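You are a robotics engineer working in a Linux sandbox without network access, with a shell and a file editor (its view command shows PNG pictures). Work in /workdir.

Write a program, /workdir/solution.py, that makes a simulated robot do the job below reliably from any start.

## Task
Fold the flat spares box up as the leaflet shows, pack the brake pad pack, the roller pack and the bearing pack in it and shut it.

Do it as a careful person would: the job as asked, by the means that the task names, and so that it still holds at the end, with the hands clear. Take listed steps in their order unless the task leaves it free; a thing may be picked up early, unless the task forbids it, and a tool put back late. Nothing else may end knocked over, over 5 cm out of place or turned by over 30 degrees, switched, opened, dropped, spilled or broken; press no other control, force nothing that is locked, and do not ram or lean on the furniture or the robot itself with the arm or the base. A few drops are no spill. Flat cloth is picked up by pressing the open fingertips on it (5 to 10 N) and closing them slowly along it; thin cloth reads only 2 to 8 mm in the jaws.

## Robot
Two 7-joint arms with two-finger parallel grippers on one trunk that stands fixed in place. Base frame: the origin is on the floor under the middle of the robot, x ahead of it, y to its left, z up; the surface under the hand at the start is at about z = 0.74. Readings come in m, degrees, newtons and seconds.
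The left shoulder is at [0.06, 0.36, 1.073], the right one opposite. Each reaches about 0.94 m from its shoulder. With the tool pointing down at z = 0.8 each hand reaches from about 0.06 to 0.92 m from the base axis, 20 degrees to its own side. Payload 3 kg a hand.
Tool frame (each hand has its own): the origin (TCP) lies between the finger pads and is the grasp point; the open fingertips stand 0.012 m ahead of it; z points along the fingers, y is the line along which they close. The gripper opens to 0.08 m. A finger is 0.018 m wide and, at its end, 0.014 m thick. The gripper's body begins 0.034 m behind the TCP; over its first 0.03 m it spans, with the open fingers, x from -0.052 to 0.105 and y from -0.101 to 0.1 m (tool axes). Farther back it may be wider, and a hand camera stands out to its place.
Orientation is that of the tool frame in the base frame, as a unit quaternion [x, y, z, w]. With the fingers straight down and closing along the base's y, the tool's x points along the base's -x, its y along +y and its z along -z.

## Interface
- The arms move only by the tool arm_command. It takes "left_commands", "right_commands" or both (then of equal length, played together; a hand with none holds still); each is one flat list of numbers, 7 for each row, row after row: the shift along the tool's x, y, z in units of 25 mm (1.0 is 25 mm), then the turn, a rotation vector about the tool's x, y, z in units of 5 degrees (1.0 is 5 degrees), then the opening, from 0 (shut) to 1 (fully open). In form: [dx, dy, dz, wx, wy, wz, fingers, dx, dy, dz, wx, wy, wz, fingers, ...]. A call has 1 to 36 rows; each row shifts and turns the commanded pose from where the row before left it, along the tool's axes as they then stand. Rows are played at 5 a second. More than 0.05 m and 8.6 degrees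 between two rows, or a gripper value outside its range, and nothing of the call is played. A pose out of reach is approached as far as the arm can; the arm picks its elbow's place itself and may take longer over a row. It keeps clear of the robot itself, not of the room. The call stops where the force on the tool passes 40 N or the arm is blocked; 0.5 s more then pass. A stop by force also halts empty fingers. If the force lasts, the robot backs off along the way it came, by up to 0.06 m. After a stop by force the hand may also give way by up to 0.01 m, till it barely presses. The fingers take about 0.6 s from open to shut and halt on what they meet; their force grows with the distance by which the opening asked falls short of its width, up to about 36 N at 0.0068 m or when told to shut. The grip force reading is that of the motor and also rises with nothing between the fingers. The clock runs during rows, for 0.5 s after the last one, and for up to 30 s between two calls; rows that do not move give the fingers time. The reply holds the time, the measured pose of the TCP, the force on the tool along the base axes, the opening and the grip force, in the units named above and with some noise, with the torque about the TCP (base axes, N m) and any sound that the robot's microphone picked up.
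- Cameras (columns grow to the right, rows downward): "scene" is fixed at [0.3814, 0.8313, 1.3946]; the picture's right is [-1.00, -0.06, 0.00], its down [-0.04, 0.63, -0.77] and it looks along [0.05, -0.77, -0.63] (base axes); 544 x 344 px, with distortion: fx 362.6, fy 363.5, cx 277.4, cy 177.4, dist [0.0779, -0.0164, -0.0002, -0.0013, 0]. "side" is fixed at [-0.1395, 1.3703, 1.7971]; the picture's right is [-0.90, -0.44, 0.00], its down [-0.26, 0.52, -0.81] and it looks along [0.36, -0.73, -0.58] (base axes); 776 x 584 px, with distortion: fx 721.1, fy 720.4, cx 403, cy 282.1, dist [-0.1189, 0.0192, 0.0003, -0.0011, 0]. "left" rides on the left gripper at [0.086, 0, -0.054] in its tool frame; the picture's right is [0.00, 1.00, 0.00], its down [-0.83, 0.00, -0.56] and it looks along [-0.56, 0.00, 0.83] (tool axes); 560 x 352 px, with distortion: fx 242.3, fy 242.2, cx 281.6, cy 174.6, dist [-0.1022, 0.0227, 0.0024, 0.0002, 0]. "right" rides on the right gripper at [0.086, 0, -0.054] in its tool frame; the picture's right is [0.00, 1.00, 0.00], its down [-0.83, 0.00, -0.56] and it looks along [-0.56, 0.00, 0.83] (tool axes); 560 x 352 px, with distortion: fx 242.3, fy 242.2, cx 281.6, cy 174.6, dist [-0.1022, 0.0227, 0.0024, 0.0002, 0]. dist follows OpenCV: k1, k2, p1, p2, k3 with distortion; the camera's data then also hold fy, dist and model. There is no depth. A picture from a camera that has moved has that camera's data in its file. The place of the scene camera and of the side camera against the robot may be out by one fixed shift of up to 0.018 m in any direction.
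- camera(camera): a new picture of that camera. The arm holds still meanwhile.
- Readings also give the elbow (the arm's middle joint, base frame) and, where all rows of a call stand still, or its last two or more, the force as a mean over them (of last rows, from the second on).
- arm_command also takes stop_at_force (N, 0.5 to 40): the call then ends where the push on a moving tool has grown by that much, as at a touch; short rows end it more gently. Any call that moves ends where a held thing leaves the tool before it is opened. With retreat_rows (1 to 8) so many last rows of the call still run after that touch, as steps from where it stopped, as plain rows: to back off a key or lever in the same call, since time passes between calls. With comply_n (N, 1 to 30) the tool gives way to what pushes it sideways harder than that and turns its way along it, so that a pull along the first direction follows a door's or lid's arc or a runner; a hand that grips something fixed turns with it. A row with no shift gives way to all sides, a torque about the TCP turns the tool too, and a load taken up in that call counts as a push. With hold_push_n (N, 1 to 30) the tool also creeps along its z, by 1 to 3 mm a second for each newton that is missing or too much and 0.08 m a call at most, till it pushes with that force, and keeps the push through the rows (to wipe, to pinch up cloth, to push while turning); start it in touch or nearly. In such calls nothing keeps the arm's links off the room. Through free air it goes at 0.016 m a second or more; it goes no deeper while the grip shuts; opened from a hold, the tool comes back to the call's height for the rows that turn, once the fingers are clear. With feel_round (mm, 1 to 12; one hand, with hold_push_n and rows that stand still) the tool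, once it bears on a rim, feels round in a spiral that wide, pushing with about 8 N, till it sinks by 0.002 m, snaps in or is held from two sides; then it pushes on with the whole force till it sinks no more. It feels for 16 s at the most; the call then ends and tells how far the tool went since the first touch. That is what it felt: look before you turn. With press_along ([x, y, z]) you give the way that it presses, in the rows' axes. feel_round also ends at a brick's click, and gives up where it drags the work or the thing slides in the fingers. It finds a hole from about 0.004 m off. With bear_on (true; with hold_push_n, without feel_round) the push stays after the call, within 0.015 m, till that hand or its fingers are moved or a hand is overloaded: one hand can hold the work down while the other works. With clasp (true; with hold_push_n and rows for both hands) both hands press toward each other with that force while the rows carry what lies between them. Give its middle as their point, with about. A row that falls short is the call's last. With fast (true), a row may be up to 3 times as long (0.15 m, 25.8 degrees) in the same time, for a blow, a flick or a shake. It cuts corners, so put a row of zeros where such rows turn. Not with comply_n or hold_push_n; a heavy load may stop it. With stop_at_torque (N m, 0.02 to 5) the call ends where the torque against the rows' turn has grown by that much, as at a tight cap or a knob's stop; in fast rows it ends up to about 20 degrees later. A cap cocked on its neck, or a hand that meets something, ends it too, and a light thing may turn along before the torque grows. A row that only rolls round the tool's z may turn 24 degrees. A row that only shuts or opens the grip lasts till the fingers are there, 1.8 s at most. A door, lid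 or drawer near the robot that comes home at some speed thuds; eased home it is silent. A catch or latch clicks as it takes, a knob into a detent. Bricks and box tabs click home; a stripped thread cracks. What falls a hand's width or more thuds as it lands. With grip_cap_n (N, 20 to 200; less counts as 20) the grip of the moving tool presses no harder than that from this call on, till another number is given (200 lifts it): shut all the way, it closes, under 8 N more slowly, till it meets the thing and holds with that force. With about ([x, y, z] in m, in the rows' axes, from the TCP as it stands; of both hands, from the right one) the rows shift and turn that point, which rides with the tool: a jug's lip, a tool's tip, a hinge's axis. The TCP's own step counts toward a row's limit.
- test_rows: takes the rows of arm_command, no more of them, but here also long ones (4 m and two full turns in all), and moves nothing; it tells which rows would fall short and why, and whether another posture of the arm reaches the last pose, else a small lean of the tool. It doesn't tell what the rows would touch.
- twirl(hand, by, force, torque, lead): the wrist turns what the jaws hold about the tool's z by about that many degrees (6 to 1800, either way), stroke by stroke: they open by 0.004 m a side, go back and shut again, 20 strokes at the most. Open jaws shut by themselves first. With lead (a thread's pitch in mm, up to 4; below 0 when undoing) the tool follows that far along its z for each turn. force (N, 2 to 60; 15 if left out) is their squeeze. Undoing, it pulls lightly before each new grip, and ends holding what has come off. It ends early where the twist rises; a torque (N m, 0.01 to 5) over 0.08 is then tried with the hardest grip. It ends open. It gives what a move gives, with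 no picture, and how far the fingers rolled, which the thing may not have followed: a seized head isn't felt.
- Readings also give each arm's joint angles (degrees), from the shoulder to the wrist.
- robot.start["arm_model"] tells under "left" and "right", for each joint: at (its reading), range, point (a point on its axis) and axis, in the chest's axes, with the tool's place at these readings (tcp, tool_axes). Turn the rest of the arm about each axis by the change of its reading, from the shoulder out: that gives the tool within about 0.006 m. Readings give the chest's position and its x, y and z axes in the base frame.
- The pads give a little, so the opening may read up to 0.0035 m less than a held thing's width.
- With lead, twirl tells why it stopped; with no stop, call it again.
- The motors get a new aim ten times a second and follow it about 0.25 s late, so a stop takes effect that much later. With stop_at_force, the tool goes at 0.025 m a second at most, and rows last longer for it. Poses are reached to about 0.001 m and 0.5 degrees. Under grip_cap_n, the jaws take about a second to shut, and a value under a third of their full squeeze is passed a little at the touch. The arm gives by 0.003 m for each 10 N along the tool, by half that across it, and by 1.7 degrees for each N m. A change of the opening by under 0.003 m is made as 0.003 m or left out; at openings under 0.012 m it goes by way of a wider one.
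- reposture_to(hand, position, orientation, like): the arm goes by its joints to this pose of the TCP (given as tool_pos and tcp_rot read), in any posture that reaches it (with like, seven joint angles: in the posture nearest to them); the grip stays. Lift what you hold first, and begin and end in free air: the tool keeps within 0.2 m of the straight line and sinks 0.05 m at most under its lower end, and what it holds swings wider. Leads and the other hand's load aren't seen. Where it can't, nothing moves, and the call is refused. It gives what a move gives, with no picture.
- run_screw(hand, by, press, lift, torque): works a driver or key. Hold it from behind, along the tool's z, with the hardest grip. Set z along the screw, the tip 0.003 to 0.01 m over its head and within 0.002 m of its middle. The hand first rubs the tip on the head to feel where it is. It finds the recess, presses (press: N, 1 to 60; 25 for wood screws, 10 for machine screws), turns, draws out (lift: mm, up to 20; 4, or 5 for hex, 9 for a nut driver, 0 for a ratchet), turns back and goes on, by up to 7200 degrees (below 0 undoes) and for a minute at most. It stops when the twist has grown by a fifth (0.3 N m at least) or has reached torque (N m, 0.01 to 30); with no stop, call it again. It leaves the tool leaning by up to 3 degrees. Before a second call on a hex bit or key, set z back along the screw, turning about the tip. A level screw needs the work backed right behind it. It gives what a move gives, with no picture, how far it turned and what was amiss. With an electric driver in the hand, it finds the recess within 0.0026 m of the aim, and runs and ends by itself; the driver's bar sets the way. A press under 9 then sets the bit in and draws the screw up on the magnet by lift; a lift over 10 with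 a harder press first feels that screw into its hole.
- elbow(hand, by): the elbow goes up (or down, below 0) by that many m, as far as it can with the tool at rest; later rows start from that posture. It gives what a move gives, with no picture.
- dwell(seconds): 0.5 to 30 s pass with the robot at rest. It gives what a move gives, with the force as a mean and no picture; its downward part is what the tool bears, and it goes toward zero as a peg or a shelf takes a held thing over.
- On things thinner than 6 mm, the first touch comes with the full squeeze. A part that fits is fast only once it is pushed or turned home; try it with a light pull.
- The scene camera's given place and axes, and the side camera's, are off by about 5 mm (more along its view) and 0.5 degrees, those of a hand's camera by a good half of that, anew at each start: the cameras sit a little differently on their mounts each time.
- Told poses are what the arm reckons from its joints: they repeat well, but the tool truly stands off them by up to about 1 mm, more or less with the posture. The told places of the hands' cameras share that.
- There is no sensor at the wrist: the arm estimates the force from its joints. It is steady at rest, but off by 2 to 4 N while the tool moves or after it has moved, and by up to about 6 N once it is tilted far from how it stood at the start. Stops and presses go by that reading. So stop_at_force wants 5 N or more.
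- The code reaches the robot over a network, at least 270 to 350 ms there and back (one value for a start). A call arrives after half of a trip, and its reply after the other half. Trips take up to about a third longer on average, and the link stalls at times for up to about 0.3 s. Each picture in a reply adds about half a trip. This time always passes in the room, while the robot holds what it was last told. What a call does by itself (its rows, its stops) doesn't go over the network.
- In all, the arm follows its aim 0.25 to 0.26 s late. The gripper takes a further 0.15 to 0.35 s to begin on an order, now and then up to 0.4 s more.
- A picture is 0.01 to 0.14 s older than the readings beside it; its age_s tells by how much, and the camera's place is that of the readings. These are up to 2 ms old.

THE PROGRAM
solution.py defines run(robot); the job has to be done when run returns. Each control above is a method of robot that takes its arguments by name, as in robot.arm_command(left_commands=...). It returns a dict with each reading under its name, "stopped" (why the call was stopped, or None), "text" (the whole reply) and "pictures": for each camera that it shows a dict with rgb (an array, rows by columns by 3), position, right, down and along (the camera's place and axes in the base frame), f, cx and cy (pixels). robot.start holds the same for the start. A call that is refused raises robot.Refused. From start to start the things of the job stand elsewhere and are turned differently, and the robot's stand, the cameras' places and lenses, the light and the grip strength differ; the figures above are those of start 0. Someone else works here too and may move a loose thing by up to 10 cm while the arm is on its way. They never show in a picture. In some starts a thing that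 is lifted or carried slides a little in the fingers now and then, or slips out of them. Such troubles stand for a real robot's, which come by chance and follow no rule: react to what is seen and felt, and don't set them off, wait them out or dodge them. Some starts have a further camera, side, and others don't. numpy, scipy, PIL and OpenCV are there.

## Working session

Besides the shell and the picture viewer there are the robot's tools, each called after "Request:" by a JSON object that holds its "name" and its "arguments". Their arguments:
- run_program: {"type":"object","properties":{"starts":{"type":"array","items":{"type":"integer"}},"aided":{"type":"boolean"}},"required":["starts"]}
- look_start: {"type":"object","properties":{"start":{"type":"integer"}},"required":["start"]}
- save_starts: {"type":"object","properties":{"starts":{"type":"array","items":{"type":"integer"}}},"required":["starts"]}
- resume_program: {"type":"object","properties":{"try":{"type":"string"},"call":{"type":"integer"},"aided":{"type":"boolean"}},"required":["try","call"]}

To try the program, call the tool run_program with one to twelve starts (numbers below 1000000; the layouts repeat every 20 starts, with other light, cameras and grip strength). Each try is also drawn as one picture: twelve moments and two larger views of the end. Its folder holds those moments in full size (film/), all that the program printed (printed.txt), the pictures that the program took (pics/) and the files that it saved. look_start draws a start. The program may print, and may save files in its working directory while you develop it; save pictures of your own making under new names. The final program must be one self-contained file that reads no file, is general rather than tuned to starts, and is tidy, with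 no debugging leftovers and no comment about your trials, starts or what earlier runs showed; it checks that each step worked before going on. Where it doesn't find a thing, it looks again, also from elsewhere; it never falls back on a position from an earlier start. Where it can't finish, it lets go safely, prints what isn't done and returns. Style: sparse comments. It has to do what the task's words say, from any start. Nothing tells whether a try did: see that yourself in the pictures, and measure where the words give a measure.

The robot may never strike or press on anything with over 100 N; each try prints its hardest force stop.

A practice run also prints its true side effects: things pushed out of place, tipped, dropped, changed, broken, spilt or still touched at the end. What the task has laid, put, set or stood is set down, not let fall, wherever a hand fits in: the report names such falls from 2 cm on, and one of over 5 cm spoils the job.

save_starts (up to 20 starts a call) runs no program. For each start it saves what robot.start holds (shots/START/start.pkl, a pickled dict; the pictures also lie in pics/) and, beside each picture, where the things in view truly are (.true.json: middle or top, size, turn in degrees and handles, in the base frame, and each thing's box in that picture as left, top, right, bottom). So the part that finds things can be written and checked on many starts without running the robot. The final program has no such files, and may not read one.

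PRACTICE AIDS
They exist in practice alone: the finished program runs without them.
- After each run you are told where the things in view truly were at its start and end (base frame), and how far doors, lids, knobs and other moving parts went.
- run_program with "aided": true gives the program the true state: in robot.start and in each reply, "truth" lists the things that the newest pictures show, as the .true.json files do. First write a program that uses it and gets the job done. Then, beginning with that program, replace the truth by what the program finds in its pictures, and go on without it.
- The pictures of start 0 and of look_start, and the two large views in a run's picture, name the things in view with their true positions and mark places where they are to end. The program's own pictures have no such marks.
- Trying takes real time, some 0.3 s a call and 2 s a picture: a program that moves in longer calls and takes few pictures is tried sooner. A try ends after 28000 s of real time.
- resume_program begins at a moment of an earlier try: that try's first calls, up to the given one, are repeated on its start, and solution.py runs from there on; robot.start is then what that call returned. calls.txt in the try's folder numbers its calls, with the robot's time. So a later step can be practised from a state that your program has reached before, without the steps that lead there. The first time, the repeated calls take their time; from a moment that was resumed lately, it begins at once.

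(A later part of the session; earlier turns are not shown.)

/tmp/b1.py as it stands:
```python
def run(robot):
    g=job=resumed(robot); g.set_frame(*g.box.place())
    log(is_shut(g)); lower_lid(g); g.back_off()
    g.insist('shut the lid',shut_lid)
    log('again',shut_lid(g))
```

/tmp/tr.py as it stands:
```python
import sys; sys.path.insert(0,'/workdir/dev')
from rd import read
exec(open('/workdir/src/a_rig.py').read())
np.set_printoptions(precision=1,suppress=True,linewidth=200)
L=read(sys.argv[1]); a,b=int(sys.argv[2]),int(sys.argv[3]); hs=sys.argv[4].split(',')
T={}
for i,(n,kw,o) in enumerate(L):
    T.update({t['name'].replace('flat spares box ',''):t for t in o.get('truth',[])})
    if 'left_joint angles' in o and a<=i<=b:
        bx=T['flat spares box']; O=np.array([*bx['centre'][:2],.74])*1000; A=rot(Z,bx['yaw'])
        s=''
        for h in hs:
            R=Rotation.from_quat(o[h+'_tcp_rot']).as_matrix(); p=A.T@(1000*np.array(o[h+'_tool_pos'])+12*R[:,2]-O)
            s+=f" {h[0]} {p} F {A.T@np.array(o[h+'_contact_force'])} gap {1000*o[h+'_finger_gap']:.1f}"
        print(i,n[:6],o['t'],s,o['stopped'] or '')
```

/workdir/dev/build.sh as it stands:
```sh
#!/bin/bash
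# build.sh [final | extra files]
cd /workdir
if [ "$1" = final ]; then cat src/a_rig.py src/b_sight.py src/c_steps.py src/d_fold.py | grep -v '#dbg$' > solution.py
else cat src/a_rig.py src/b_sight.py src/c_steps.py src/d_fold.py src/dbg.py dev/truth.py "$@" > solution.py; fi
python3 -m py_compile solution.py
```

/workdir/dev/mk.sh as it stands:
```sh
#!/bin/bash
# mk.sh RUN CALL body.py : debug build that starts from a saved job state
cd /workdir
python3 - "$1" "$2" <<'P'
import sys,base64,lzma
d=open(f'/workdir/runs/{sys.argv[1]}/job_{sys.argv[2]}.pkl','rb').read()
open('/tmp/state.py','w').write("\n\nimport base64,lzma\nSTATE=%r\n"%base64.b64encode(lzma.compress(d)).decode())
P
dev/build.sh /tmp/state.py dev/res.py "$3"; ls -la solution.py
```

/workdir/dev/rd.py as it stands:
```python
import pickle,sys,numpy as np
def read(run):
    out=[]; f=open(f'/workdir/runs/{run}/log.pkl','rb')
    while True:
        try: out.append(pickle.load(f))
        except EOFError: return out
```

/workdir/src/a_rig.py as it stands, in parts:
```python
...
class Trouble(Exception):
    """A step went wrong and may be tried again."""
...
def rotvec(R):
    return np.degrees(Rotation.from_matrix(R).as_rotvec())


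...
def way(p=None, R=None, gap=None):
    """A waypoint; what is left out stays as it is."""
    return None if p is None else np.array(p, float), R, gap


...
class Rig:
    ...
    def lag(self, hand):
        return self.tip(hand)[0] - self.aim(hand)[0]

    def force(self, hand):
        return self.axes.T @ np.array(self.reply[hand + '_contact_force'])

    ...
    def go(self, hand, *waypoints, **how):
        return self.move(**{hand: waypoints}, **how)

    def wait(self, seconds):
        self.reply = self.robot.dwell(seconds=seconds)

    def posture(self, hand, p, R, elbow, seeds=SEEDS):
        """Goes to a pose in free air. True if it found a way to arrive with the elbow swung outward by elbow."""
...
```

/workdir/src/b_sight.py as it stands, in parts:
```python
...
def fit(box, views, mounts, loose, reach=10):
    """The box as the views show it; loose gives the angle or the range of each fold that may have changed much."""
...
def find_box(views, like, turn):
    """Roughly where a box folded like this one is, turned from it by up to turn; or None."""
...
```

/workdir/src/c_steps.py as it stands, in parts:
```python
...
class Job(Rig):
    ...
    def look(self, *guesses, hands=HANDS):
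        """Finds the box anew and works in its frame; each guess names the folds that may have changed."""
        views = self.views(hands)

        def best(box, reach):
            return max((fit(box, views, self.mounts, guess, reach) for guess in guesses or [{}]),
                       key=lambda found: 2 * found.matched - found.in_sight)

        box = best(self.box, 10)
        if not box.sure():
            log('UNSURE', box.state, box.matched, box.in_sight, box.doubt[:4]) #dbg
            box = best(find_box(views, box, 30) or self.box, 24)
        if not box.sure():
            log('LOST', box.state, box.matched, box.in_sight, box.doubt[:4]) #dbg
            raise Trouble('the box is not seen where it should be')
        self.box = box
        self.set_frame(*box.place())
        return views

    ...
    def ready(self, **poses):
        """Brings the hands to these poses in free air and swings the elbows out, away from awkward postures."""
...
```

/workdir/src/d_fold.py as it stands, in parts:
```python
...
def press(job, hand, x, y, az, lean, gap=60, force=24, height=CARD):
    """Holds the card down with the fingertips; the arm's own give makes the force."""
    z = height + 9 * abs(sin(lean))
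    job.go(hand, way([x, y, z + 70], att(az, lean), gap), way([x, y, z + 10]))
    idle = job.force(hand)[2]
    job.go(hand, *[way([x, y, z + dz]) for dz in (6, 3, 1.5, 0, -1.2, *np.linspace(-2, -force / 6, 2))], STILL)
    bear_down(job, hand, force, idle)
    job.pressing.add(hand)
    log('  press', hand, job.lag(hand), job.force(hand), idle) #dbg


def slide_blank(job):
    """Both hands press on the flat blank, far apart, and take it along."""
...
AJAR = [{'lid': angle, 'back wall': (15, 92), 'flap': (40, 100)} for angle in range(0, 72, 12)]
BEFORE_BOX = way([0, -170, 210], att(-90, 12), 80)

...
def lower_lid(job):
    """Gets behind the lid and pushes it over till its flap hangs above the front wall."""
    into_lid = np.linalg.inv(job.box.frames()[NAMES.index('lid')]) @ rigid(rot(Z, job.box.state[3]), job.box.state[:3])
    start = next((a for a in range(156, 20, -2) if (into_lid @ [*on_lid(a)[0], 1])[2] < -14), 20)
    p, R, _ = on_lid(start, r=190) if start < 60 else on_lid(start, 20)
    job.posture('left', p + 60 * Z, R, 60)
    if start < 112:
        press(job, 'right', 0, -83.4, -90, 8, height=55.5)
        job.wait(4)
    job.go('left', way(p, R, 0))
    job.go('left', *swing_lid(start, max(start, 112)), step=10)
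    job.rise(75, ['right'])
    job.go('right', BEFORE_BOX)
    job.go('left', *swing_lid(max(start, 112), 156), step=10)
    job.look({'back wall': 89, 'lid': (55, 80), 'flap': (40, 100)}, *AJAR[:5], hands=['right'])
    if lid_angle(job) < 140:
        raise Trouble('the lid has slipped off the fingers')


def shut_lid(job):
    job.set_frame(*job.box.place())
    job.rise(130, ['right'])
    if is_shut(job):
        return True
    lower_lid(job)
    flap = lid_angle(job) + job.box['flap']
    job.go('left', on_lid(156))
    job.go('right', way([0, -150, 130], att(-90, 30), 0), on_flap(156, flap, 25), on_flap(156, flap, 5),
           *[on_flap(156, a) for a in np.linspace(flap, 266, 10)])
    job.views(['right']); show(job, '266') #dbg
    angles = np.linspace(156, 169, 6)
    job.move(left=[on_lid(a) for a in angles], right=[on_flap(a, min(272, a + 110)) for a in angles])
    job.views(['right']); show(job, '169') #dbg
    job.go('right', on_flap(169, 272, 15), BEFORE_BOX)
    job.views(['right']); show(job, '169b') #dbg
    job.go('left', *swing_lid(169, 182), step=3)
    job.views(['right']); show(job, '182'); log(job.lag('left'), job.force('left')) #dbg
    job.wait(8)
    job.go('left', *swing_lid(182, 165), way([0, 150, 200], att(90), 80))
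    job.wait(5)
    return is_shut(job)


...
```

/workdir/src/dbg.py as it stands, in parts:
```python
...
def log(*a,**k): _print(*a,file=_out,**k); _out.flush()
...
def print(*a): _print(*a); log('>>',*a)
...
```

```bash
cd /workdir; python3 /tmp/tr.py 078_start0 0 60 left,right | cut -c1-200; python3 - <<'E'
import sys; sys.path.insert(0,'/workdir/dev')
from rd import read
for r in ('078_start0','076_start0'):
  L=read(r)
  for i,(n,kw,o) in enumerate(L[:17]):
    if n=='reposture_to': print(i,kw,L[i-3][2].get('left_joint angles'),o['left_joint angles'],o['text'][:200])
E
```

```text
0 start 901.2  l [-42.7 319.8 220.7] F [-0.1  0.   0.2] gap 0.0 r [ -0.7  49.2 129. ] F [-0.7 -0.  -1.7] gap 55.4 
1 arm_co 903.8  l [ 23.  331.2 300.4] F [-1.6  0.3 -0.1] gap 79.9 r [  -2.  -168.6  209.5] F [-1.9  2.7 -1.9] gap 79.9 
4 repost 912.4  l [ -4.4 321.3 173.9] F [-0.4  1.1 -0.8] gap 79.9 r [   0.2 -150.5  209.4] F [-0.4  3.1 -1.7] gap 79.9 
5 arm_co 914.5  l [ -4.4 321.1 173.9] F [-0.   0.7 -0.3] gap 79.9 r [ -1.1 -63.4  66.2] F [-0.4  2.5 -1.6] gap 59.9 
6 arm_co 917.0  l [ -4.3 321.  173.9] F [ 0.1  0.6 -0.2] gap 79.9 r [ -1.  -63.7  51.8] F [-0.7  1.9 -0.9] gap 59.9 
7 arm_co 918.5  l [ -4.4 321.1 173.9] F [ 0.1  0.6 -0.3] gap 79.9 r [ -1.  -63.7  48.7] F [ 0.4  2.1 -1.3] gap 59.9 
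8 arm_co 920.0  l [ -4.4 321.  173.9] F [ 0.1  0.7 -0.2] gap 79.9 r [ -1.  -64.   44.5] F [ 0.7  0.5 -1.5] gap 59.9 
9 arm_co 921.4  l [ -4.3 321.  173.9] F [ 0.1  0.7 -0.3] gap 79.9 r [ -0.6 -63.8  41.4] F [ 0.1  1.2 -2.5] gap 59.9 
10 dwell 926.3  l [ -4.4 321.  173.9] F [ 0.1  0.7 -0.3] gap 79.9 r [ -0.6 -63.8  41.3] F [ 0.   1.2 -2.5] gap 59.9 
11 arm_co 928.1  l [ -5.7 320.6 114.1] F [-0.   1.3 -1.1] gap 0.0 r [ -0.6 -63.8  41.3] F [-0.6  1.4 -1.2] gap 59.9 
12 arm_co 936.2  l [ -5.4 115.3 189.6] F [1.8 1.1 3.8] gap 0.0 r [  0.7 -61.8  41.4] F [-1.6  1.5 -1.4] gap 59.9 
13 arm_co 939.3  l [ -4.1  65.6 173.2] F [ 1.5  1.5 -0.8] gap 0.0 r [  0.7 -61.7  41.3] F [-1.1  1.6 -1.2] gap 59.9 
14 arm_co 940.5  l [ -4.1  65.7 173. ] F [ 1.   2.5 -0.6] gap 0.0 r [ -0.6 -60.6  74.4] F [-0.9 -0.1 -1. ] gap 59.9 
15 arm_co 942.5  l [ -4.2  65.8 172.3] F [ 0.5  2.5 -2.4] gap 0.0 r [   2.7 -147.6  209.3] F [-2.6  1.8 -1.4] gap 79.9 
16 arm_co 945.9  l [ -2.3  -4.9 108.5] F [-0.6 -0.   2.9] gap 0.0 r [   2.7 -147.8  209.3] F [-2.   0.1 -0.6] gap 79.9 
4 {'hand': 'left', 'position': [0.4397323188334697, 0.31833960081263857, 0.9226441990752999], 'orientation': [0.6076306612235332, 0.6959442291838662, -0.25168886079251895, 0.28826953838324687], 'like': [-112.57085475026706, 59.89271955711012, 87.22652918057986, 159.5132092070138, -29.59432363234781, 34.15182088972032, -75.31629887450308]} [-24.4, -27.0, 21.9, 147.1, 22.6, 60.1, -98.5] [-112.6, 60.2, 87.0, 159.6, -30.4, 33.9, -74.8] t: 912.4
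left_tool_pos: [0.4403, 0.3187, 0.9224]
left_tcp_rot: [0.607, 0.697, -0.249, 0.289]
left_contact_force: [-0.5, 1.0, -0.8]
left_torque: [-0.21, -0.21, -0.22]
left_finger_gap: 0.0799
left_grip_
15 {'hand': 'left', 'position': [0.43919890857226335, 0.32230335925096193, 0.9147075778088759], 'orientation': [0.6075961650641303, 0.6959743463610105, -0.2516745720154446, 0.2882820133264805], 'like': [-112.2235012911452, 59.886879999057896, 85.55139314487015, 159.32438069098103, -30.366309114690083, 33.77680060570775, -76.06579977843361]} None [-112.2, 60.4, 85.5, 159.2, -31.0, 34.2, -75.5] t: 920.1
left_tool_pos: [0.4392, 0.3223, 0.9148]
left_tcp_rot: [0.607, 0.696, -0.253, 0.287]
left_contact_force: [-0.1, 0.9, -1.2]
left_torque: [-0.23, -0.19, -0.23]
left_finger_gap: 0.0799
left_grip_
```

```bash
cd /workdir; python3 - <<'E'
s=open('src/c_steps.py').read()
s=s.replace("""        def best(box, reach):
            return max((fit(box, views, self.mounts, guess, reach) for guess in guesses or [{}]),
                       key=lambda found: 2 * found.matched - found.in_sight)

        box = best(self.box, 10)
""","""        def best(reach, *boxes):
            return max((fit(box, views, self.mounts, guess, reach) for box in boxes if box for guess in guesses or [{}]),
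                       key=lambda found: 2 * found.matched - found.in_sight)

        box = best(10, self.box)
""").replace("box = best(find_box(views, box, 30) or self.box, 24)","box = best(26, self.box, find_box(views, box, 30))")
open('src/c_steps.py','w').write(s)
s=open('src/d_fold.py').read()
s=s.replace("""    job.posture('left', p + 60 * Z, R, 60)
    if start < 112:""","""    job.ready(left=way([0, p[1], 300], R, 0))
    if start < 112:""").replace("""        job.wait(4)
    job.go('left', way(p, R, 0))
""","""        job.wait(4)
    job.go('left', way(p + 50 * Z), way(p), step=25)
""").replace("""    job.pressing.add(hand)
    log('  press', hand, job.lag(hand), job.force(hand), idle) #dbg
""","""    job.pressing.add(hand)
    log('  press', hand, job.lag(hand), job.force(hand), idle) #dbg
    if job.lag(hand)[2] < 1.5:
        raise Trouble('there is no card under the fingers')
""")
open('src/d_fold.py','w').write(s)
E
grep -h "  press" runs/074*/trace.txt | awk '{gsub(/[\[\]]/," "); print $5}' | sort -n | head -5; dev/mk.sh 074_start0 420 /tmp/b1.py
```

```text
3.3
3.3
3.7
3.8
3.8
-rw-r--r-- 1 agent agent 156910 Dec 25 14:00 solution.py
```

Request:
{"name": "resume_program", "arguments": {"try": "074_start0", "call": 415, "aided": true}}

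```text
start 0: the program crashed; ended at 951 s after 19 calls; force stops 0; side effects: spares box lid is still touched; picture: runs/079_start0/film.png
truly, at the start (base frame, m): flat spares box middle [0.424, 0.101, 0.741], turned 28.0 degrees; brake pad pack middle [0.5, -0.187, 0.75], turned 162.0 degrees; flat spares box inside top [0.424, 0.102, 0.743], turned 28.0 degrees; roller pack middle [0.398, -0.166, 0.75], turned -122.0 degrees; bearing pack middle [0.308, -0.127, 0.749], turned -135.0 degrees; flat spares box right side middle [0.528, 0.157, 0.741], turned to 0.0 degrees (shut 90.0, open 0.0); flat spares box right front ear middle [0.582, 0.057, 0.741], turned to -0.0 degrees (shut 90.0, open 0.0); flat spares box front wall middle [0.478, 0.001, 0.741], turned to -0.0 degrees (shut 90.0, open 0.0); leaflet middle [0.738, 0.221, 0.873], turned -100.0 degrees; flat spares box right back ear middle [0.475, 0.256, 0.741], turned to 0.0 degrees (shut 90.0, open 0.0); flat spares box wall top middle [0.492, -0.025, 0.741], turned to -0.0 degrees (shut 90.0, open 0.0); flat spares box back wall middle [0.371, 0.2, 0.741], turned to -0.0 degrees (shut 90.0, open 0.0); flat spares box inner wall middle [0.506, -0.051, 0.741], turned to -0.0 degrees (shut 90.0, open 0.0); flat spares box left side middle [0.32, 0.045, 0.741], turned to 0.0 degrees (shut 90.0, open 0.0); flat spares box left front ear middle [0.374, -0.054, 0.741], turned to -0.0 degrees (shut 90.0, open 0.0); flat spares box left back ear middle [0.267, 0.144, 0.741], turned to 0.0 degrees (shut 90.0, open 0.0)
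truly, at the end (base frame, m): flat spares box middle [0.482, 0.008, 0.741], turned 8.0 degrees; brake pad pack middle [0.512, -0.011, 0.753], turned -82.0 degrees; flat spares box inside top [0.481, 0.01, 0.743], turned 8.0 degrees; roller pack middle [0.444, -0.014, 0.753], turned -173.0 degrees; bearing pack middle [0.476, 0.056, 0.752], turned -82.0 degrees; flat spares box lid middle [0.48, 0.02, 0.828], turned to 65.2 degrees (shut 90.0, open 0.0); flat spares box lid flap middle [0.492, -0.071, 0.848], turned to 63.1 degrees (shut 90.0, open 0.0); flat spares box wall top middle [0.493, -0.075, 0.795], turned to 87.4 degrees (shut 90.0, open 0.0); flat spares box right lid wing middle [0.568, 0.02, 0.811], turned to 88.8 degrees (shut 90.0, open 0.0); flat spares box left lid wing middle [0.395, -0.004, 0.811], turned to 90.3 degrees (shut 90.0, open 0.0); flat spares box inner wall middle [0.492, -0.071, 0.769], turned to 91.9 degrees (shut 90.0, open 0.0); flat spares box front wall middle [0.493, -0.078, 0.768], turned to 89.5 degrees (shut 90.0, open 0.0); flat spares box right side middle [0.572, 0.02, 0.768], turned to 89.7 degrees (shut 90.0, open 0.0); flat spares box left side middle [0.391, -0.004, 0.768], turned to 89.7 degrees (shut 90.0, open 0.0); flat spares box back wall middle [0.47, 0.093, 0.768], turned to 90.5 degrees (shut 90.0, open 0.0); flat spares box right back ear middle [0.532, 0.097, 0.768], turned to 92.6 degrees (shut 90.0, open 0.0)
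truly, parts that move: flat spares box right side turns from 90 (shut) to 0 (open) degrees: 0 at the start, 0 to 89.7 on the way, 89.7 at the end; flat spares box right front ear turns from 90 (shut) to 0 (open) degrees: -0 at the start, -0 to -0 on the way, -0 at the end; flat spares box front wall turns from 90 (shut) to 0 (open) degrees: -0 at the start, -0 to 90.5 on the way, 89.5 at the end; flat spares box right back ear turns from 90 (shut) to 0 (open) degrees: 0 at the start, 0 to 92.6 on the way, 92.6 at the end; flat spares box wall top turns from 90 (shut) to 0 (open) degrees: -0 at the start, -0 to 87.5 on the way, 87.4 at the end; flat spares box back wall turns from 90 (shut) to 0 (open) degrees: -0 at the start, -0 to 90.5 on the way, 90.5 at the end; flat spares box inner wall turns from 90 (shut) to 0 (open) degrees: -0 at the start, -0 to 91.9 on the way, 91.9 at the end; flat spares box left side turns from 90 (shut) to 0 (open) degrees: 0 at the start, 0 to 89.7 on the way, 89.7 at the end
Traceback (most recent call last):
  File "solution.py", line 1560, in run
    log(is_shut(g)); lower_lid(g); g.back_off()
                     ~~~~~~~~~^^^
  File "solution.py", line 1414, in lower_lid
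    job.look({'back wall': 89, 'lid': (55, 80), 'flap': (40, 100)}, *AJAR[:5], hands=['right'])
    ~~~~~~~~^^^^^^^^^^^^^^^^^^^^^^^^^^^^^^^^^^^^^^^^^^^^^^^^^^^^^^^^^^^^^^^^^^^^^^^^^^^^^^^^^^^
  File "solution.py", line 1515, in _dlook
    r=_look(g,*a,**k); B=g.box; s=f"LOOK c{g.robot.n} t{g.reply['t']:.0f} {B.place()} {B.matched:.0f}/{B.in_sight:.0f}"
  File "solution.py", line 755, in look
    raise Trouble('the box is not seen where it should be')
<run_path>.Trouble: the box is not seen where it should be
```

```bash
cd /workdir; cat runs/079_start0/trace.txt | cut -c1-200
```

```text
LOOK c3 t904 [481.7  10.3   7.7] 221/285 err [ 0.1  0.3 -0.1] ffe 0+83 nfe 90-4 bw 33-1 lid -1+1 f 63+3
False
  press right [-0.7  1.2  8. ] [-6.2 -1.6 21.3] -1.0
UNSURE [481.    8.1   0.    7.9   0.1  90.   93.8  92.9  87.3  84.2  86.3  89.7  87.7  92.8  90.2  62.2  88.8  92.7  39.9] 39.0 73.0 [0.9 1.  0.3 0.5]
find_box 0.6806586 7.861430619544465 [480   4   0]
LOST [481.    8.1   0.    7.9   0.1  90.   93.8  92.9  87.3  84.2  86.3  89.7  87.7  92.8  90.2  62.2  88.8  92.7  39.9] 39.0 73.0 [0.9 1.  0.3 0.5]
```

```bash
cd /workdir; python3 - <<'E'
s=open('src/d_fold.py').read()
s=s.replace("""job.look({'back wall': 89, 'lid': (55, 80), 'flap': (40, 100)}, *AJAR[:5], hands=['right'])""","""job.look(*LOWERED, *AJAR, hands=['right'])""")
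s=s.replace("""BEFORE_BOX =""","""LOWERED = [{'back wall': 89, 'lid': (55, 80), 'flap': angle} for angle in range(52, 96, 6)]
BEFORE_BOX =""")
open('src/d_fold.py','w').write(s)
E
dev/mk.sh 074_start0 420 /tmp/b1.py
```

```text
-rw-r--r-- 1 agent agent 156953 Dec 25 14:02 solution.py
```

Request:
{"name": "resume_program", "arguments": {"try": "074_start0", "call": 415, "aided": true}}

```text
start 0: the program ran to its end; ended at 1033 s after 53 calls; force stops 0; side effects: none; picture: runs/080_start0/film.png
truly, at the start (base frame, m): flat spares box middle [0.424, 0.101, 0.741], turned 28.0 degrees; brake pad pack middle [0.5, -0.187, 0.75], turned 162.0 degrees; flat spares box inside top [0.424, 0.102, 0.743], turned 28.0 degrees; roller pack middle [0.398, -0.166, 0.75], turned -122.0 degrees; bearing pack middle [0.308, -0.127, 0.749], turned -135.0 degrees; flat spares box right side middle [0.528, 0.157, 0.741], turned to 0.0 degrees (shut 90.0, open 0.0); flat spares box right front ear middle [0.582, 0.057, 0.741], turned to -0.0 degrees (shut 90.0, open 0.0); flat spares box front wall middle [0.478, 0.001, 0.741], turned to -0.0 degrees (shut 90.0, open 0.0); leaflet middle [0.738, 0.221, 0.873], turned -100.0 degrees; flat spares box right back ear middle [0.475, 0.256, 0.741], turned to 0.0 degrees (shut 90.0, open 0.0); flat spares box wall top middle [0.492, -0.025, 0.741], turned to -0.0 degrees (shut 90.0, open 0.0); flat spares box back wall middle [0.371, 0.2, 0.741], turned to -0.0 degrees (shut 90.0, open 0.0); flat spares box inner wall middle [0.506, -0.051, 0.741], turned to -0.0 degrees (shut 90.0, open 0.0); flat spares box left side middle [0.32, 0.045, 0.741], turned to 0.0 degrees (shut 90.0, open 0.0); flat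 spares box left front ear middle [0.374, -0.054, 0.741], turned to -0.0 degrees (shut 90.0, open 0.0); flat spares box left back ear middle [0.267, 0.144, 0.741], turned to 0.0 degrees (shut 90.0, open 0.0)
truly, at the end (base frame, m): flat spares box middle [0.483, 0.009, 0.741], turned 8.0 degrees; brake pad pack middle [0.513, -0.01, 0.753], turned -82.0 degrees; flat spares box inside top [0.482, 0.011, 0.743], turned 8.0 degrees; roller pack middle [0.445, -0.013, 0.753], turned -173.0 degrees; bearing pack middle [0.476, 0.057, 0.752], turned -82.0 degrees; flat spares box wall top middle [0.494, -0.073, 0.795], turned to 87.2 degrees (shut 90.0, open 0.0); flat spares box front wall middle [0.495, -0.077, 0.768], turned to 89.5 degrees (shut 90.0, open 0.0); flat spares box inner wall middle [0.494, -0.07, 0.769], turned to 92.0 degrees (shut 90.0, open 0.0); flat spares box lid flap middle [0.493, -0.065, 0.767], turned to 85.5 degrees (shut 90.0, open 0.0); flat spares box lid middle [0.482, 0.016, 0.792], turned to 94.3 degrees (shut 90.0, open 0.0); flat spares box left lid wing middle [0.396, 0.001, 0.771], turned to 89.8 degrees (shut 90.0, open 0.0); flat spares box left side middle [0.392, -0.004, 0.768], turned to 89.7 degrees (shut 90.0, open 0.0); flat spares box right lid wing middle [0.569, 0.026, 0.771], turned to 88.4 degrees (shut 90.0, open 0.0); flat spares box right side middle [0.573, 0.022, 0.768], turned to 89.6 degrees (shut 90.0, open 0.0); flat spares box back wall middle [0.47, 0.096, 0.768], turned to 87.7 degrees (shut 90.0, open 0.0); flat spares box left back ear middle [0.409, 0.083, 0.768], turned to 89.5 degrees (shut 90.0, open 0.0)
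truly, parts that move: flat spares box right side turns from 90 (shut) to 0 (open) degrees: 0 at the start, 0 to 89.7 on the way, 89.6 at the end; flat spares box right front ear turns from 90 (shut) to 0 (open) degrees: -0 at the start, -0 to -0 on the way, -0 at the end; flat spares box front wall turns from 90 (shut) to 0 (open) degrees: -0 at the start, -0 to 90.5 on the way, 89.5 at the end; flat spares box right back ear turns from 90 (shut) to 0 (open) degrees: 0 at the start, 0 to 92.6 on the way, 89.5 at the end; flat spares box wall top turns from 90 (shut) to 0 (open) degrees: -0 at the start, -0 to 87.5 on the way, 87.2 at the end; flat spares box back wall turns from 90 (shut) to 0 (open) degrees: -0 at the start, -0 to 90.5 on the way, 87.7 at the end; flat spares box inner wall turns from 90 (shut) to 0 (open) degrees: -0 at the start, -0 to 92 on the way, 92 at the end; flat spares box left side turns from 90 (shut) to 0 (open) degrees: 0 at the start, 0 to 89.7 on the way, 89.7 at the end
```

```bash
cd /workdir; cat runs/080_start0/trace.txt | cut -c1-200
```

```text
LOOK c3 t904 [481.6  10.7   7.8] 210/277 err [0.1 0.7 0. ] ffe 0+84 nfe 90-5 bw 33-8 lid -1+10 f 63-3
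False
  press right [-0.4  1.7  8.3] [-5.3 -1.9 22.9] -1.2
LOOK c19 t949 [481.3   8.2   7.8] 54/72 err [-0.7 -0.3 -0. ] ns 90+4 ffe 0+85 nfe 90-6 bw 91-1 lid 65+1 f 63+5
== shut the lid c20 t953 24 58
LOOK c23 t956 [481.9   7.1   7.7] 129/166 err [  2.1 -16.7  -0.1] b 11-11 ns 90+4 ffe 0+85 nfe 90-5 bw 73-32 lid 33+7 f 63-3
  press right [-0.7  1.8  7.4] [-3.7 -2.2 21.1] -1.5
LOOK c35 t988 [481.4   8.6   7.8] 55/70 err [-0.7  0.  -0.1] ns 90+4 ffe 0+85 bw 91-0 lid 66-0 f 63+6
  ## 266 [0.6 0.3 1. ] 8.0 0 bw=87 fw=90 iw=92 nbe=89 nfe=90 nw=90 ns=90 lid=69 f=104 fbe=93 fw=89 fs=90 wt=87
  ## 169 [0.6 0.3 1. ] 8.0 0 bw=87 fw=90 iw=92 nbe=89 nfe=90 nw=90 ns=90 lid=83 f=92 fbe=93 fw=89 fs=90 wt=87
  ## 169b [0.6 0.3 1. ] 8.0 0 bw=87 fw=90 iw=92 nbe=89 nfe=90 nw=90 ns=90 lid=83 f=92 fbe=93 fw=89 fs=90 wt=87
  ## 182 [1.6 0.2 1. ] 8.0 0 bw=88 fw=90 iw=92 nbe=90 nfe=90 nw=90 ns=90 lid=94 f=86 fbe=93 fw=88 fs=90 wt=87
[-0.6  0.6 -0.2] [ 0.6  2.  -0.1]
LOOK c50 t1026 [482.    9.6   8.1] 131/155 err [-0.5  0.3 -0. ] fbe 90+4 ffe 0+86 nfe 90-4 bw 88+1 lid 94-4 f 86+4
LOOK c53 t1032 [482.  10.   8.] 127/145 err [-0.5  0.7 -0.1] fbe 90+4 nbe 90-4 ffe 0+87 nfe 90-4 bw 88+1 lid 94-1 f 86+4
again True
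```

```bash
cd /workdir; sed -i 's/swing_lid(169, 182)/swing_lid(169, 180.5)/; s/swing_lid(182, 165)/swing_lid(180, 165)/' src/d_fold.py; sed -i "/job.views(\['right'\]); show(job, '\(266\|169\|169b\)') #dbg/d; s/job.views(\['right'\]); show(job, '182')/show(job, '182')/" src/d_fold.py
for s in 0 12 2 18 11 13; do echo "-- $s"; sed -n '/== lock/,/== fold up the back/p' runs/074_start$s/trace.txt | head -9 | cut -c1-170; done; python3 /tmp/tr.py 074_start13 229 243 right | cut -c1-250;  python3 /tmp/tr.py 074_start11 210 226 right | cut -c1-250
```

```text
-- 0
== lock the inner wall c230 t500 23 28
LOOK c233 t502 [404.3  32.8  11.6] 113/145 err [-0.6  0.2 -0.1] fw 40+2 wt 2-2 iw 1-1
POSTURE REFUSED left [ -0. 165. 125.] 45.34595943208653
  press left [ 0.3 -0.3  8.5] [-4.3  4.5 26. ] 1.7999999999999998
  ## over [0.7 0.  1. ] 12.0 0 fw=89 iw=56 nbe=88 nfe=92 ns=84 fbe=94 ffe=92 fs=84 wt=55
  restart stopped in row 14 (right hand): the held thing left the tool
  restart stopped in row 8 (right hand): the held thing left the tool;
  ## pinched [0.7 0.  2. ] 12.0 0 bw=-1 fw=90 iw=121 nbe=88 nfe=90 ns=87 lid=1 fbe=94 ffe=90 fs=88 wt=58
[0.6 0.5 0.7] [0.4 4.  0.4] 8.6 
-- 12
== lock the inner wall c263 t541 55 39
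LOOK c266 t543 [417.5  50.7   9.9] 127/144 err [-0.8  0.7  0.1] fw 41+1 wt 1-1 iw 1-1
  press left [-0.2  1.2  8.1] [-0.2  4.6 22.6] -1.9
  ## over [ 0.4 -0.7  1. ] 10.0 0 fw=90 iw=62 nbe=92 nfe=94 ns=84 fbe=92 ffe=94 fs=84 wt=48
  ## pinched [ 0.4 -0.7  1. ] 10.0 0 fw=90 iw=121 nbe=92 nfe=90 ns=86 fbe=92 ffe=90 fs=86 wt=58
[-0.2 -0.8  0.3] [ 1.8 -1.   2.7] 8.8 
  tabs 1.2 [ -0.8 -84.6   9.6] [-6.5 -0.8 33.1] 13.4 0.7 click, click
  ##  [ 0.4 -0.7  1. ] 10.0 0 fw=90 iw=89 nbe=92 nfe=90 ns=89 fbe=92 ffe=90 fs=86 wt=92
LOOK c289 t597 [417.7  50.3  10. ] 98/116 err [-0.6  0.3  0.1] ffe 90-8 nfe 90-7 fw 90-0 wt 92-3 iw 87+4
-- 2
== lock the inner wall c190 t409 51 32
LOOK c193 t412 [453.7  59.   12.5] 147/164 err [-0.2 -0.1 -0.1] fw 45+2 wt 1-1 iw 1-1
  press left [-0.4  0.5  7.1] [-1.1  4.7 21.3] -0.6
  ## over [ 0.3 -0.   1. ] 13.0 0 fw=90 iw=53 nbe=88 nfe=94 ns=84 fbe=94 ffe=94 fs=84 wt=55
  restart stopped in row 4 (right hand): the held thing left the tool;
  restart stopped in row 6 (right hand): the held thing left the tool;
  ## pinched [ 0.3 -0.   2. ] 13.0 0 fw=90 iw=120 nbe=88 nfe=90 ns=88 fbe=94 ffe=90 fs=87 wt=60
[ 0.4 -0.1  0.4] [ 4.6  1.4 -0.8] 8.8 
  tabs 1.2 [  1.  -84.4   9.3] [-5.1  0.8 30.1] 13.0 0.3 click, click
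-- 18
== lock the inner wall c220 t483 51 29
LOOK c223 t485 [462.9  58.8  10.6] 143/165 err [-0.  -0.1 -0.1] fw 39+3 wt 5-4 iw 1-1
  press left [0.1 0.7 8. ] [-1.5  4.  23.7] 0.0
  ## over [0.1 0.2 1. ] 11.0 0 fw=90 iw=55 nbe=91 nfe=94 ns=84 fbe=92 ffe=94 fs=84 wt=53
  restart stopped in row 7 (right hand): the held thing left the tool;
  ## pinched [0.1 0.2 2. ] 11.0 0 fw=90 iw=120 nbe=91 nfe=90 ns=87 fbe=92 ffe=90 fs=88 wt=59
[0.3 0.4 0.7] [0.3 3.2 0. ] 8.7 
  tabs 1.2 [  0.  -83.7  11.8] [-9.4 -0.8 30.9] 12.9 0.5 
  ##  [0.1 0.2 1. ] 11.0 0 fw=90 iw=110 nbe=91 nfe=90 ns=87 fbe=92 ffe=90 fs=88 wt=69
-- 11
== lock the inner wall c207 t447 51 32
LOOK c210 t449 [530.8  54.4  17.1] 121/147 err [0.  0.  0.1] fw 41+3 wt 10-9 iw 1-1
  press left [ 0.9 -0.2  9. ] [-2.6  3.4 23.9] -0.2
  ## over [ 0.1 -0.4  1. ] 17.0 0 fw=89 iw=52 nbe=92 nfe=92 ns=85 fbe=92 ffe=93 fs=85 wt=58
  restart stopped in row 14 (right hand): the held thing left the tool
  ## pinched [ 0.1 -0.4  1. ] 17.0 0 fw=90 iw=102 nbe=92 nfe=90 ns=89 fbe=92 ffe=90 fs=89 wt=71
[0.6 2.  3.5] [ 1.3  2.  10. ] 13.299999999999999 
>> Not done yet: lock the inner wall (the front wall is not in the fingers).
LOOK c228 t492 [531.6  54.5  17.1] 94/120 err [0.8 0.8 0.1] ffe 87-6 fw 51+2 wt 48-18 iw 56+21
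-- 13
== lock the inner wall c226 t477 54 31
LOOK c229 t479 [416.   58.5   9.7] 119/147 err [-1.6 -1.5 -0.1] fs 87-4 fw 42+4 wt 9-8 iw 1-1
  press left [-0.1  0.2  7.9] [-0.5  3.1 23.7] -0.6000000000000001
  ## over [1.3 1.3 1. ] 10.0 0 fw=87 iw=61 nbe=94 nfe=90 ns=84 fbe=95 ffe=90 fs=84 wt=52
>> Not done yet: lock the inner wall (stopped in row 10 (right hand): the force on the tool passed its limit at 42 N (the readings are from after the stop); the commanded
LOOK c244 t513 [416.5  58.9   9.5] 109/141 err [-1.  -2.7 -0.2] ffe 84-4 fw 50+6 wt 28+2 iw 45-4
  press left [-0.7  0.3  6.3] [-0.7  3.  21.7] 0.0
  ## astride [2.  2.8 3. ] 10.0 1 bw=1 fw=90 iw=42 nbe=94 nfe=91 ns=86 fbe=95 ffe=91 fs=86 wt=24
  ## over [2.  2.8 3. ] 10.0 1 bw=1 fw=86 iw=42 nbe=94 nfe=89 ns=86 fbe=95 ffe=89 fs=86 wt=24
230 arm_co 481.9  r [  -2.1 -152.6  129.4] F [ 0.2 -0.8  0.7] gap 0.0 
231 arm_co 483.5  r [  -2.4 -153.   129.7] F [-0.3 -1.6  0. ] gap 0.0 
232 arm_co 485.9  r [  -2.4 -152.7  129.7] F [-0.4 -1.  -0.2] gap 0.0 
233 arm_co 487.3  r [  -2.5 -152.7  129.8] F [-0.4 -1.1 -0.3] gap 0.0 
234 arm_co 488.4  r [  -2.5 -152.7  129.8] F [-0.4 -1.  -0.2] gap 0.0 
235 arm_co 492.1  r [  -2.9 -224.1   73.7] F [0.2 0.3 1.1] gap 59.8 
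236 arm_co 498.9  r [ -2.1 -69.4  59.1] F [ 0.5 -4.2  5. ] gap 59.4 
237 arm_co 501.4  r [ -2.  -64.7  43.2] F [-1.7 -0.4  2.8] gap 53.5 
238 arm_co 504.1  r [ -1.6 -73.4  35.3] F [-0.2 -1.3  0.8] gap 30.2 stopped in row 10 (right hand): the force on the tool passed its limit at 42 N (the readings are from after the stop); the commanded pose is now the measured one
239 arm_co 505.9  r [ -2.7 -72.3  36.2] F [ 0.1 -0.8  2.3] gap 45.6 
240 arm_co 507.7  r [ -2.8 -71.7 169.8] F [-0.6 -0.5 -0.5] gap 45.6 
241 arm_co 509.7  r [ -2.5 -71.2 169.8] F [-0.3 -0.1 -0.3] gap 45.6 
242 arm_co 512.9  r [  -3.  -151.4  130.5] F [-1.4  0.6  0.9] gap 45.6 
211 arm_co 452.2  r [  -0.  -150.2  128.9] F [ 1.  -1.6  1.3] gap 0.0 
212 arm_co 453.8  r [  -0.2 -150.2  129.1] F [1.6 1.5 1.4] gap 0.0 
213 arm_co 456.3  r [  -0.2 -150.1  129. ] F [1.9 1.3 0.9] gap 0.0 
214 arm_co 457.7  r [  -0.3 -150.2  129.2] F [1.7 1.1 1.1] gap 0.0 
215 arm_co 458.9  r [  -0.3 -150.2  129.2] F [1.8 1.3 1.1] gap 0.0 
216 arm_co 460.2  r [  -0.4 -150.2  129.2] F [1.8 1.1 1.1] gap 0.0 
217 arm_co 463.9  r [  -0.7 -223.3   69.6] F [1.7 0.6 1.2] gap 60.1 
218 arm_co 470.8  r [  0.3 -67.1  59.2] F [ 0.1 -3.8  5.2] gap 59.8 
219 arm_co 473.3  r [ -0.4 -61.6  43.7] F [-0.9 -0.1  2.3] gap 53.6 
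220 arm_co 477.4  r [  0.7 -76.6  18. ] F [ 0.6 -0.3 -0.3] gap 24.1 stopped in row 14 (right hand): the held thing left the tool; the commanded pose is now the measured one
221 arm_co 478.6  r [  0.9 -75.8  17.8] F [ 1.9 -1.1  1. ] gap 24.5 
222 arm_co 482.3  r [  0.7 -81.   19.5] F [ 1.3  2.  10. ] gap 13.3 
223 arm_co 485.4  r [  0.3 -81.7  19.9] F [-0.6  1.8  1.5] gap 46.8 
224 arm_co 487.2  r [  0.3 -81.9 169.8] F [ 0.  -0.3  0.5] gap 46.4 
225 arm_co 489.3  r [  0.7 -81.4 169.1] F [-0.2 -0.   0.3] gap 46.4 
226 arm_co 492.5  r [   0.4 -149.3  130.1] F [0.7 2.  1.5] gap 46.4 
```

```bash
cd /workdir; cat > /tmp/lag.py <<'E'
import sys; sys.path.insert(0,'/workdir/dev')
from rd import read
exec(open('/workdir/src/a_rig.py').read())
np.set_printoptions(precision=1,suppress=True,linewidth=200)
L=read(sys.argv[1]); a,b=int(sys.argv[2]),int(sys.argv[3]); h=sys.argv[4]
def tcp(o): return 1000*np.array(o[h+'_tool_pos']),Rotation.from_quat(o[h+'_tcp_rot']).as_matrix()
p,R=tcp(L[0][2])
for i,(n,kw,o) in enumerate(L):
    if 'left_tool_pos' not in o: continue
    p0=p; tag=''
    if n=='arm_command' and h+'_commands' in kw:
        for r in np.reshape(kw[h+'_commands'],(-1,7)):
            p=p+R@r[:3]*25; R=R@Rotation.from_rotvec(np.radians(5*r[3:6])).as_matrix()
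    if n=='reposture_to' and kw['hand']==h:
        p,R=tcp(o); tag='repost asked-got %s'%(np.array(kw['position'])*1000-p)
    if o.get('stopped'): p,R=tcp(o); tag='STOP'
    m,Rm=tcp(o)
    if a<=i<=b and (tag or np.abs(p-p0).max()>0): print(i,'moved',p-p0,'lag',m-p,'rot',rotvec(Rm@R.T),'F',np.array(o[h+'_contact_force']),tag)
E
python3 /tmp/lag.py 074_start13 60 238 right | awk 'NR%1==0' | cut -c1-150 | tail -70
```

```text
81 moved [ 0.   0.  -1.3] lag [-0.1  1.6  8.5] rot [-0.  -0.  -0.2] F [-0.5 -5.9 24.1] 
99 moved [ -2.2   2.9 128.3] lag [-0.5  0.7 -0.4] rot [ 0.2 -0.1 -0.1] F [-1.  -0.7 -0.1] 
103 moved [-102.3  -22.8   -3.6] lag [-0.5  0.7  0.3] rot [ 0.1 -0.  -0.1] F [ 1.1 -0.3 -0.3] 
111 moved [  14.5    1.8 -114. ] lag [-0.1  0.7 -0.1] rot [ 0.1 -0.1 -0. ] F [-0.1  0.   1.5] 
112 moved [ 0.   0.  -5.5] lag [-0.7  1.   2.2] rot [ 0.  -0.1 -0.1] F [-1.2 -5.1  9.6] 
113 moved [-27.7  -4.3   8.5] lag [-0.6  1.1  0. ] rot [ 0.1 -0.1 -0.1] F [ 1.6 -0.7  0.1] 
114 moved [ 1.   0.2 -6.1] lag [-1.1  1.4 -0.3] rot [ 0.1 -0.  -0.1] F [-0.3 -0.6  0.8] 
115 moved [ 3.   0.5 -0.5] lag [-1.1  1.4 -0.6] rot [ 0.1 -0.  -0.1] F [-2.1 -1.   0.5] 
116 moved [ 3.   0.5 -0.9] lag [-0.7  1.7 -0.3] rot [ 0.1 -0.1 -0. ] F [-0.4 -0.5  0.1] 
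117 moved [ 3.   0.5 -0.5] lag [-0.8  1.2 -0. ] rot [ 0.1 -0.1 -0.1] F [-0.1  0.3  0.2] 
118 moved [ 6.4  1.  -0.3] lag [-1.6  1.2  0.2] rot [ 0.1 -0.1 -0.1] F [-0.9  0.2  0. ] 
119 moved [2.5 0.4 0. ] lag [-3.6  0.9  0.2] rot [0.1 0.1 0.1] F [-6.7 -1.5  0.5] 
120 moved [1.1 0.2 0. ] lag [-4.1  0.7  0.2] rot [0.1 0.2 0.1] F [-8.8 -2.3  1. ] 
121 moved [14.1  2.2 28.9] lag [-0.8  1.1 -0.6] rot [ 0.1 -0.  -0.1] F [-0.8 -0.6  1.2] 
122 moved [-31.9  -5.  -22.7] lag [-1.   0.8 -0.3] rot [ 0.1 -0.  -0.1] F [ 0.4 -0.2  0.7] 
123 moved [ 0.  0. 88.] lag [-0.9  0.6 -0.9] rot [ 0.2 -0.  -0.1] F [-1.5  0.   0.1] 
125 moved [  1.8  -0.3 -88.1] lag [-1.2  0.8 -0.2] rot [ 0.1 -0.  -0.1] F [-0.5  0.   0.9] 
126 moved [104.2  13.7   7.6] lag [-5.3  0.8  6.9] rot [ 0.3 -0.2  0.1] F [-12.1  -8.1  22. ] 
128 moved [-64.   -9.8  82.6] lag [-0.6  0.1 -1.4] rot [ 0.5 -0.2  0.1] F [ 0.2 -0.4  0.7] 
132 moved [  85.5 -120.8   32. ] lag [-1.2  0.2 -1.1] rot [ 0.4 -0.   0.4] F [0.1 0.5 1.1] 
133 moved [ 64.  -20.4  -5.2] lag [-0.7 -0.  -1.8] rot [ 0.3  0.2 -0.3] F [ 0.1 -0.7 -0.1] 
135 moved [0.3 0.4 0.4] lag [0. 0. 0.] rot [0. 0. 0.] F [-1.3 -0.9 -0.1] repost asked-got [-0.3 -0.4 -0.4]
138 moved [  -0.5   -0.6 -111. ] lag [ 0.  -1.2 -0.6] rot [-0.1 -0.2  0. ] F [0.2 0.1 1.1] 
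139 moved [  0.   0. -14.] lag [ 0.  -1.   3.8] rot [-0.2 -0.   0.2] F [-0.5 -2.5 13.2] 
140 moved [ 0.  -0.  -3.1] lag [ 0.  -1.   6.8] rot [-0.3 -0.1  0.2] F [-1.7 -4.  21.8] 
141 moved [ 0.  -0.  -0.9] lag [ 0.1 -0.9  7.6] rot [-0.3 -0.1  0.2] F [-2.1 -4.4 25.1] 
150 moved [ -0.   -0.4 128.6] lag [-0.3 -0.6 -0.5] rot [-0.1 -0.2  0. ] F [ 0.1 -0.2  0.5] 
154 moved [-5.1 29.9  5.2] lag [-0.3 -0.4 -1. ] rot [-0.2 -0.1  0. ] F [ 0.2 -1.2  1. ] 
163 moved [136.7  55.9 -92.2] lag [-0.1 -1.  -0.5] rot [-0.4 -0.1  0.1] F [ 0.3 -1.   0.3] 
164 moved [-74.4  45.8   0.2] lag [-0.4 -0.9 -0.4] rot [-0.3 -0.4  0.2] F [-0.6 -1.7  0.7] 
166 moved [ 21.2 -38.5  60. ] lag [-0.7 -1.1 -0.7] rot [-0.3 -0.4  0.2] F [-0.6 -1.4 -0.3] 
167 moved [-232.7  -53.3  -60.2] lag [ 0.4 -1.2 -0.6] rot [-0.2 -0.4  0.2] F [-0.9 -0.6  0.2] 
168 moved [57.  65.7  0.2] lag [ 0.5 -0.9 -0.5] rot [-0.2 -0.3 -0.1] F [ 0.2 -0.6  0.8] 
170 moved [ -7.4 -43.4  60. ] lag [ 0.1 -1.2 -0.5] rot [-0.2 -0.3 -0.1] F [-0.2 -1.3 -0.2] 
172 moved [ 99.2 -32.1  32. ] lag [-0.1 -1.3 -0.6] rot [-0.1 -0.2  0.1] F [-0.6 -0.4  0.5] 
175 moved [  9.6 -55.5  -9.1] lag [-0.  -1.  -0.2] rot [ 0.  -0.3  0. ] F [ 1.2 -0.1  0.2] 
182 moved [  -2.2   13.8 -114. ] lag [-0.  -1.   0.4] rot [ 0.  -0.3 -0. ] F [ 0.  -0.4  0.8] 
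183 moved [ 0.   0.  -5.5] lag [-0.3 -1.1  2.3] rot [ 0.  -0.3 -0. ] F [-2.7 -3.3  6.3] 
184 moved [  4.7 -27.6   8.5] lag [-0.  -1.5  0.2] rot [ 0.  -0.3 -0. ] F [ 0.7  0.2 -0.3] 
185 moved [-0.2  1.  -6. ] lag [-0.3 -1.7  0.2] rot [ 0.  -0.3 -0. ] F [-0.9  0.3  0.5] 
186 moved [-0.5  3.  -1. ] lag [ 0.5 -2.1  0.4] rot [ 0.  -0.3 -0. ] F [-0.3 -1.  -0.1] 
187 moved [-0.5  3.  -1.3] lag [ 0.1 -1.7 -0.1] rot [ 0.  -0.3 -0. ] F [-0.3 -1.2  0. ] 
188 moved [-0.5  3.   0.2] lag [ 0.2 -1.4  0.3] rot [ 0.  -0.3 -0. ] F [ 0.4 -0.7 -0.3] 
189 moved [-1.1  6.4 -0.4] lag [ 0.2 -1.6 -0.1] rot [ 0.  -0.3 -0. ] F [ 0.  -1.5 -0.1] 
190 moved [-0.4  2.5  0. ] lag [ 0.5 -3.6  0. ] rot [-0.2 -0.3 -0.2] F [ 0.9 -5.9  0.1] 
191 moved [-0.2  1.1  0. ] lag [ 0.6 -4.1  0.1] rot [-0.3 -0.3 -0.2] F [ 1.  -8.5  0.6] 
192 moved [-1.2  6.7 32.1] lag [ 0.9 -5.  -0.2] rot [-0.3 -0.3 -0.3] F [ 0.6 -9.6  2. ] 
193 moved [  4.2 -24.7 -25.7] lag [-0.2 -1.6  0.4] rot [ 0.  -0.3 -0. ] F [-0.3  0.5  0.3] 
194 moved [-0.2  1.  -4. ] lag [-0.6 -1.1  0.3] rot [ 0.  -0.3 -0. ] F [ 1.7 -0.4  0.9] 
195 moved [-0.5  3.  -1.1] lag [ 0.1 -1.8 -0.1] rot [ 0.  -0.3 -0. ] F [0.1 0.2 0.6] 
196 moved [-0.5  3.  -0.8] lag [ 0.7 -1.1  0. ] rot [ 0.  -0.3 -0. ] F [ 0.3 -1.1  1.8] 
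197 moved [-0.5  3.  -0.3] lag [ 0.2 -2.1  0.4] rot [ 0.  -0.3 -0. ] F [ 0.6 -1.4  1.7] 
198 moved [-1.1  6.4 -0.4] lag [ 0.7 -3.   0.3] rot [ 0.  -0.3 -0.2] F [ 0.3 -3.8  0.4] 
199 moved [-0.3  2.   0. ] lag [ 1.  -4.9  0.1] rot [-0.3 -0.3 -0.2] F [ 0.5 -8.2  0.7] 
200 moved [-5.6 32.9 75.5] lag [ 0.4 -2.7  0.8] rot [ 0.  -0.3 -0.2] F [ 0.5 -5.5  1.7] 
201 moved [  8.9 -51.8 -68.9] lag [ 0.1 -2.3  1.1] rot [ 0.  -0.3 -0.1] F [-1.1  0.1  0.2] 
202 moved [ 0.  0. 88.] lag [-0.2 -2.5  0.3] rot [ 0.1 -0.4 -0. ] F [ 0.8 -0.2 -0.4] 
204 moved [  0.2   0.3 -88. ] lag [ 0.3 -1.6  0.5] rot [ 0.  -0.3  0. ] F [ 0.7 -0.1  1.2] 
205 moved [-20.8 122.3  93.9] lag [-0.1 -1.2 -0.2] rot [-0.2 -0.2 -0.1] F [ 0.1 -2.7  0.7] 
207 moved [  7.6 -44.9  51.2] lag [-0.1 -1.9 -0.5] rot [ 0.1 -0.4  0.2] F [-0.7 -2.3 -0.2] 
212 moved [-0.2 -1.7 17. ] lag [-0.6 -0.9  0.2] rot [ 0.1 -0.4  0. ] F [ 0.4  0.4 -0.2] 
213 moved [ 10.9 -63.3 -49.1] lag [-0.5 -1.8  0.5] rot [-0.1 -0.4  0.2] F [-0.3  0.4  0.3] 
220 moved [   2.4  -13.4 -113. ] lag [ 0.1 -1.8 -0.3] rot [-0.1 -0.2  0.2] F [ 0.  -0.9  0.3] 
221 moved [-20.9 122.3  93.9] lag [-0.7 -1.8 -0.4] rot [-0.1 -0.2 -0.2] F [-0.2 -3.1  1.8] 
223 moved [  7.7 -44.9  51.2] lag [-1.  -1.6  0.1] rot [-0.1 -0.2  0.1] F [ 0.4 -1.9 -0.2] 
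227 moved [  1.5  -9.2 -23. ] lag [-0.1 -1.6  0.6] rot [-0.1 -0.1  0. ] F [ 0.5 -0.3  0.5] 
235 moved [ 11.8 -70.9 -56.2] lag [-0.5 -1.3 -0.1] rot [ 0.1 -0.1  0. ] F [0.1 0.3 1.1] 
236 moved [-26.2 152.8 -14.7] lag [-0.2 -1.7 -0. ] rot [ 0.2 -0.1  0. ] F [ 1.2 -4.1  5. ] 
237 moved [ -0.8   4.7 -15.3] lag [-0.2 -1.6 -0.7] rot [-0.1 -0.2  0. ] F [-1.6 -0.7  2.8] 
238 moved [ 2.7 -8.  -8.6] lag [0. 0. 0.] rot [0. 0. 0.] F [ 0.  -1.3  0.8] STOP
```

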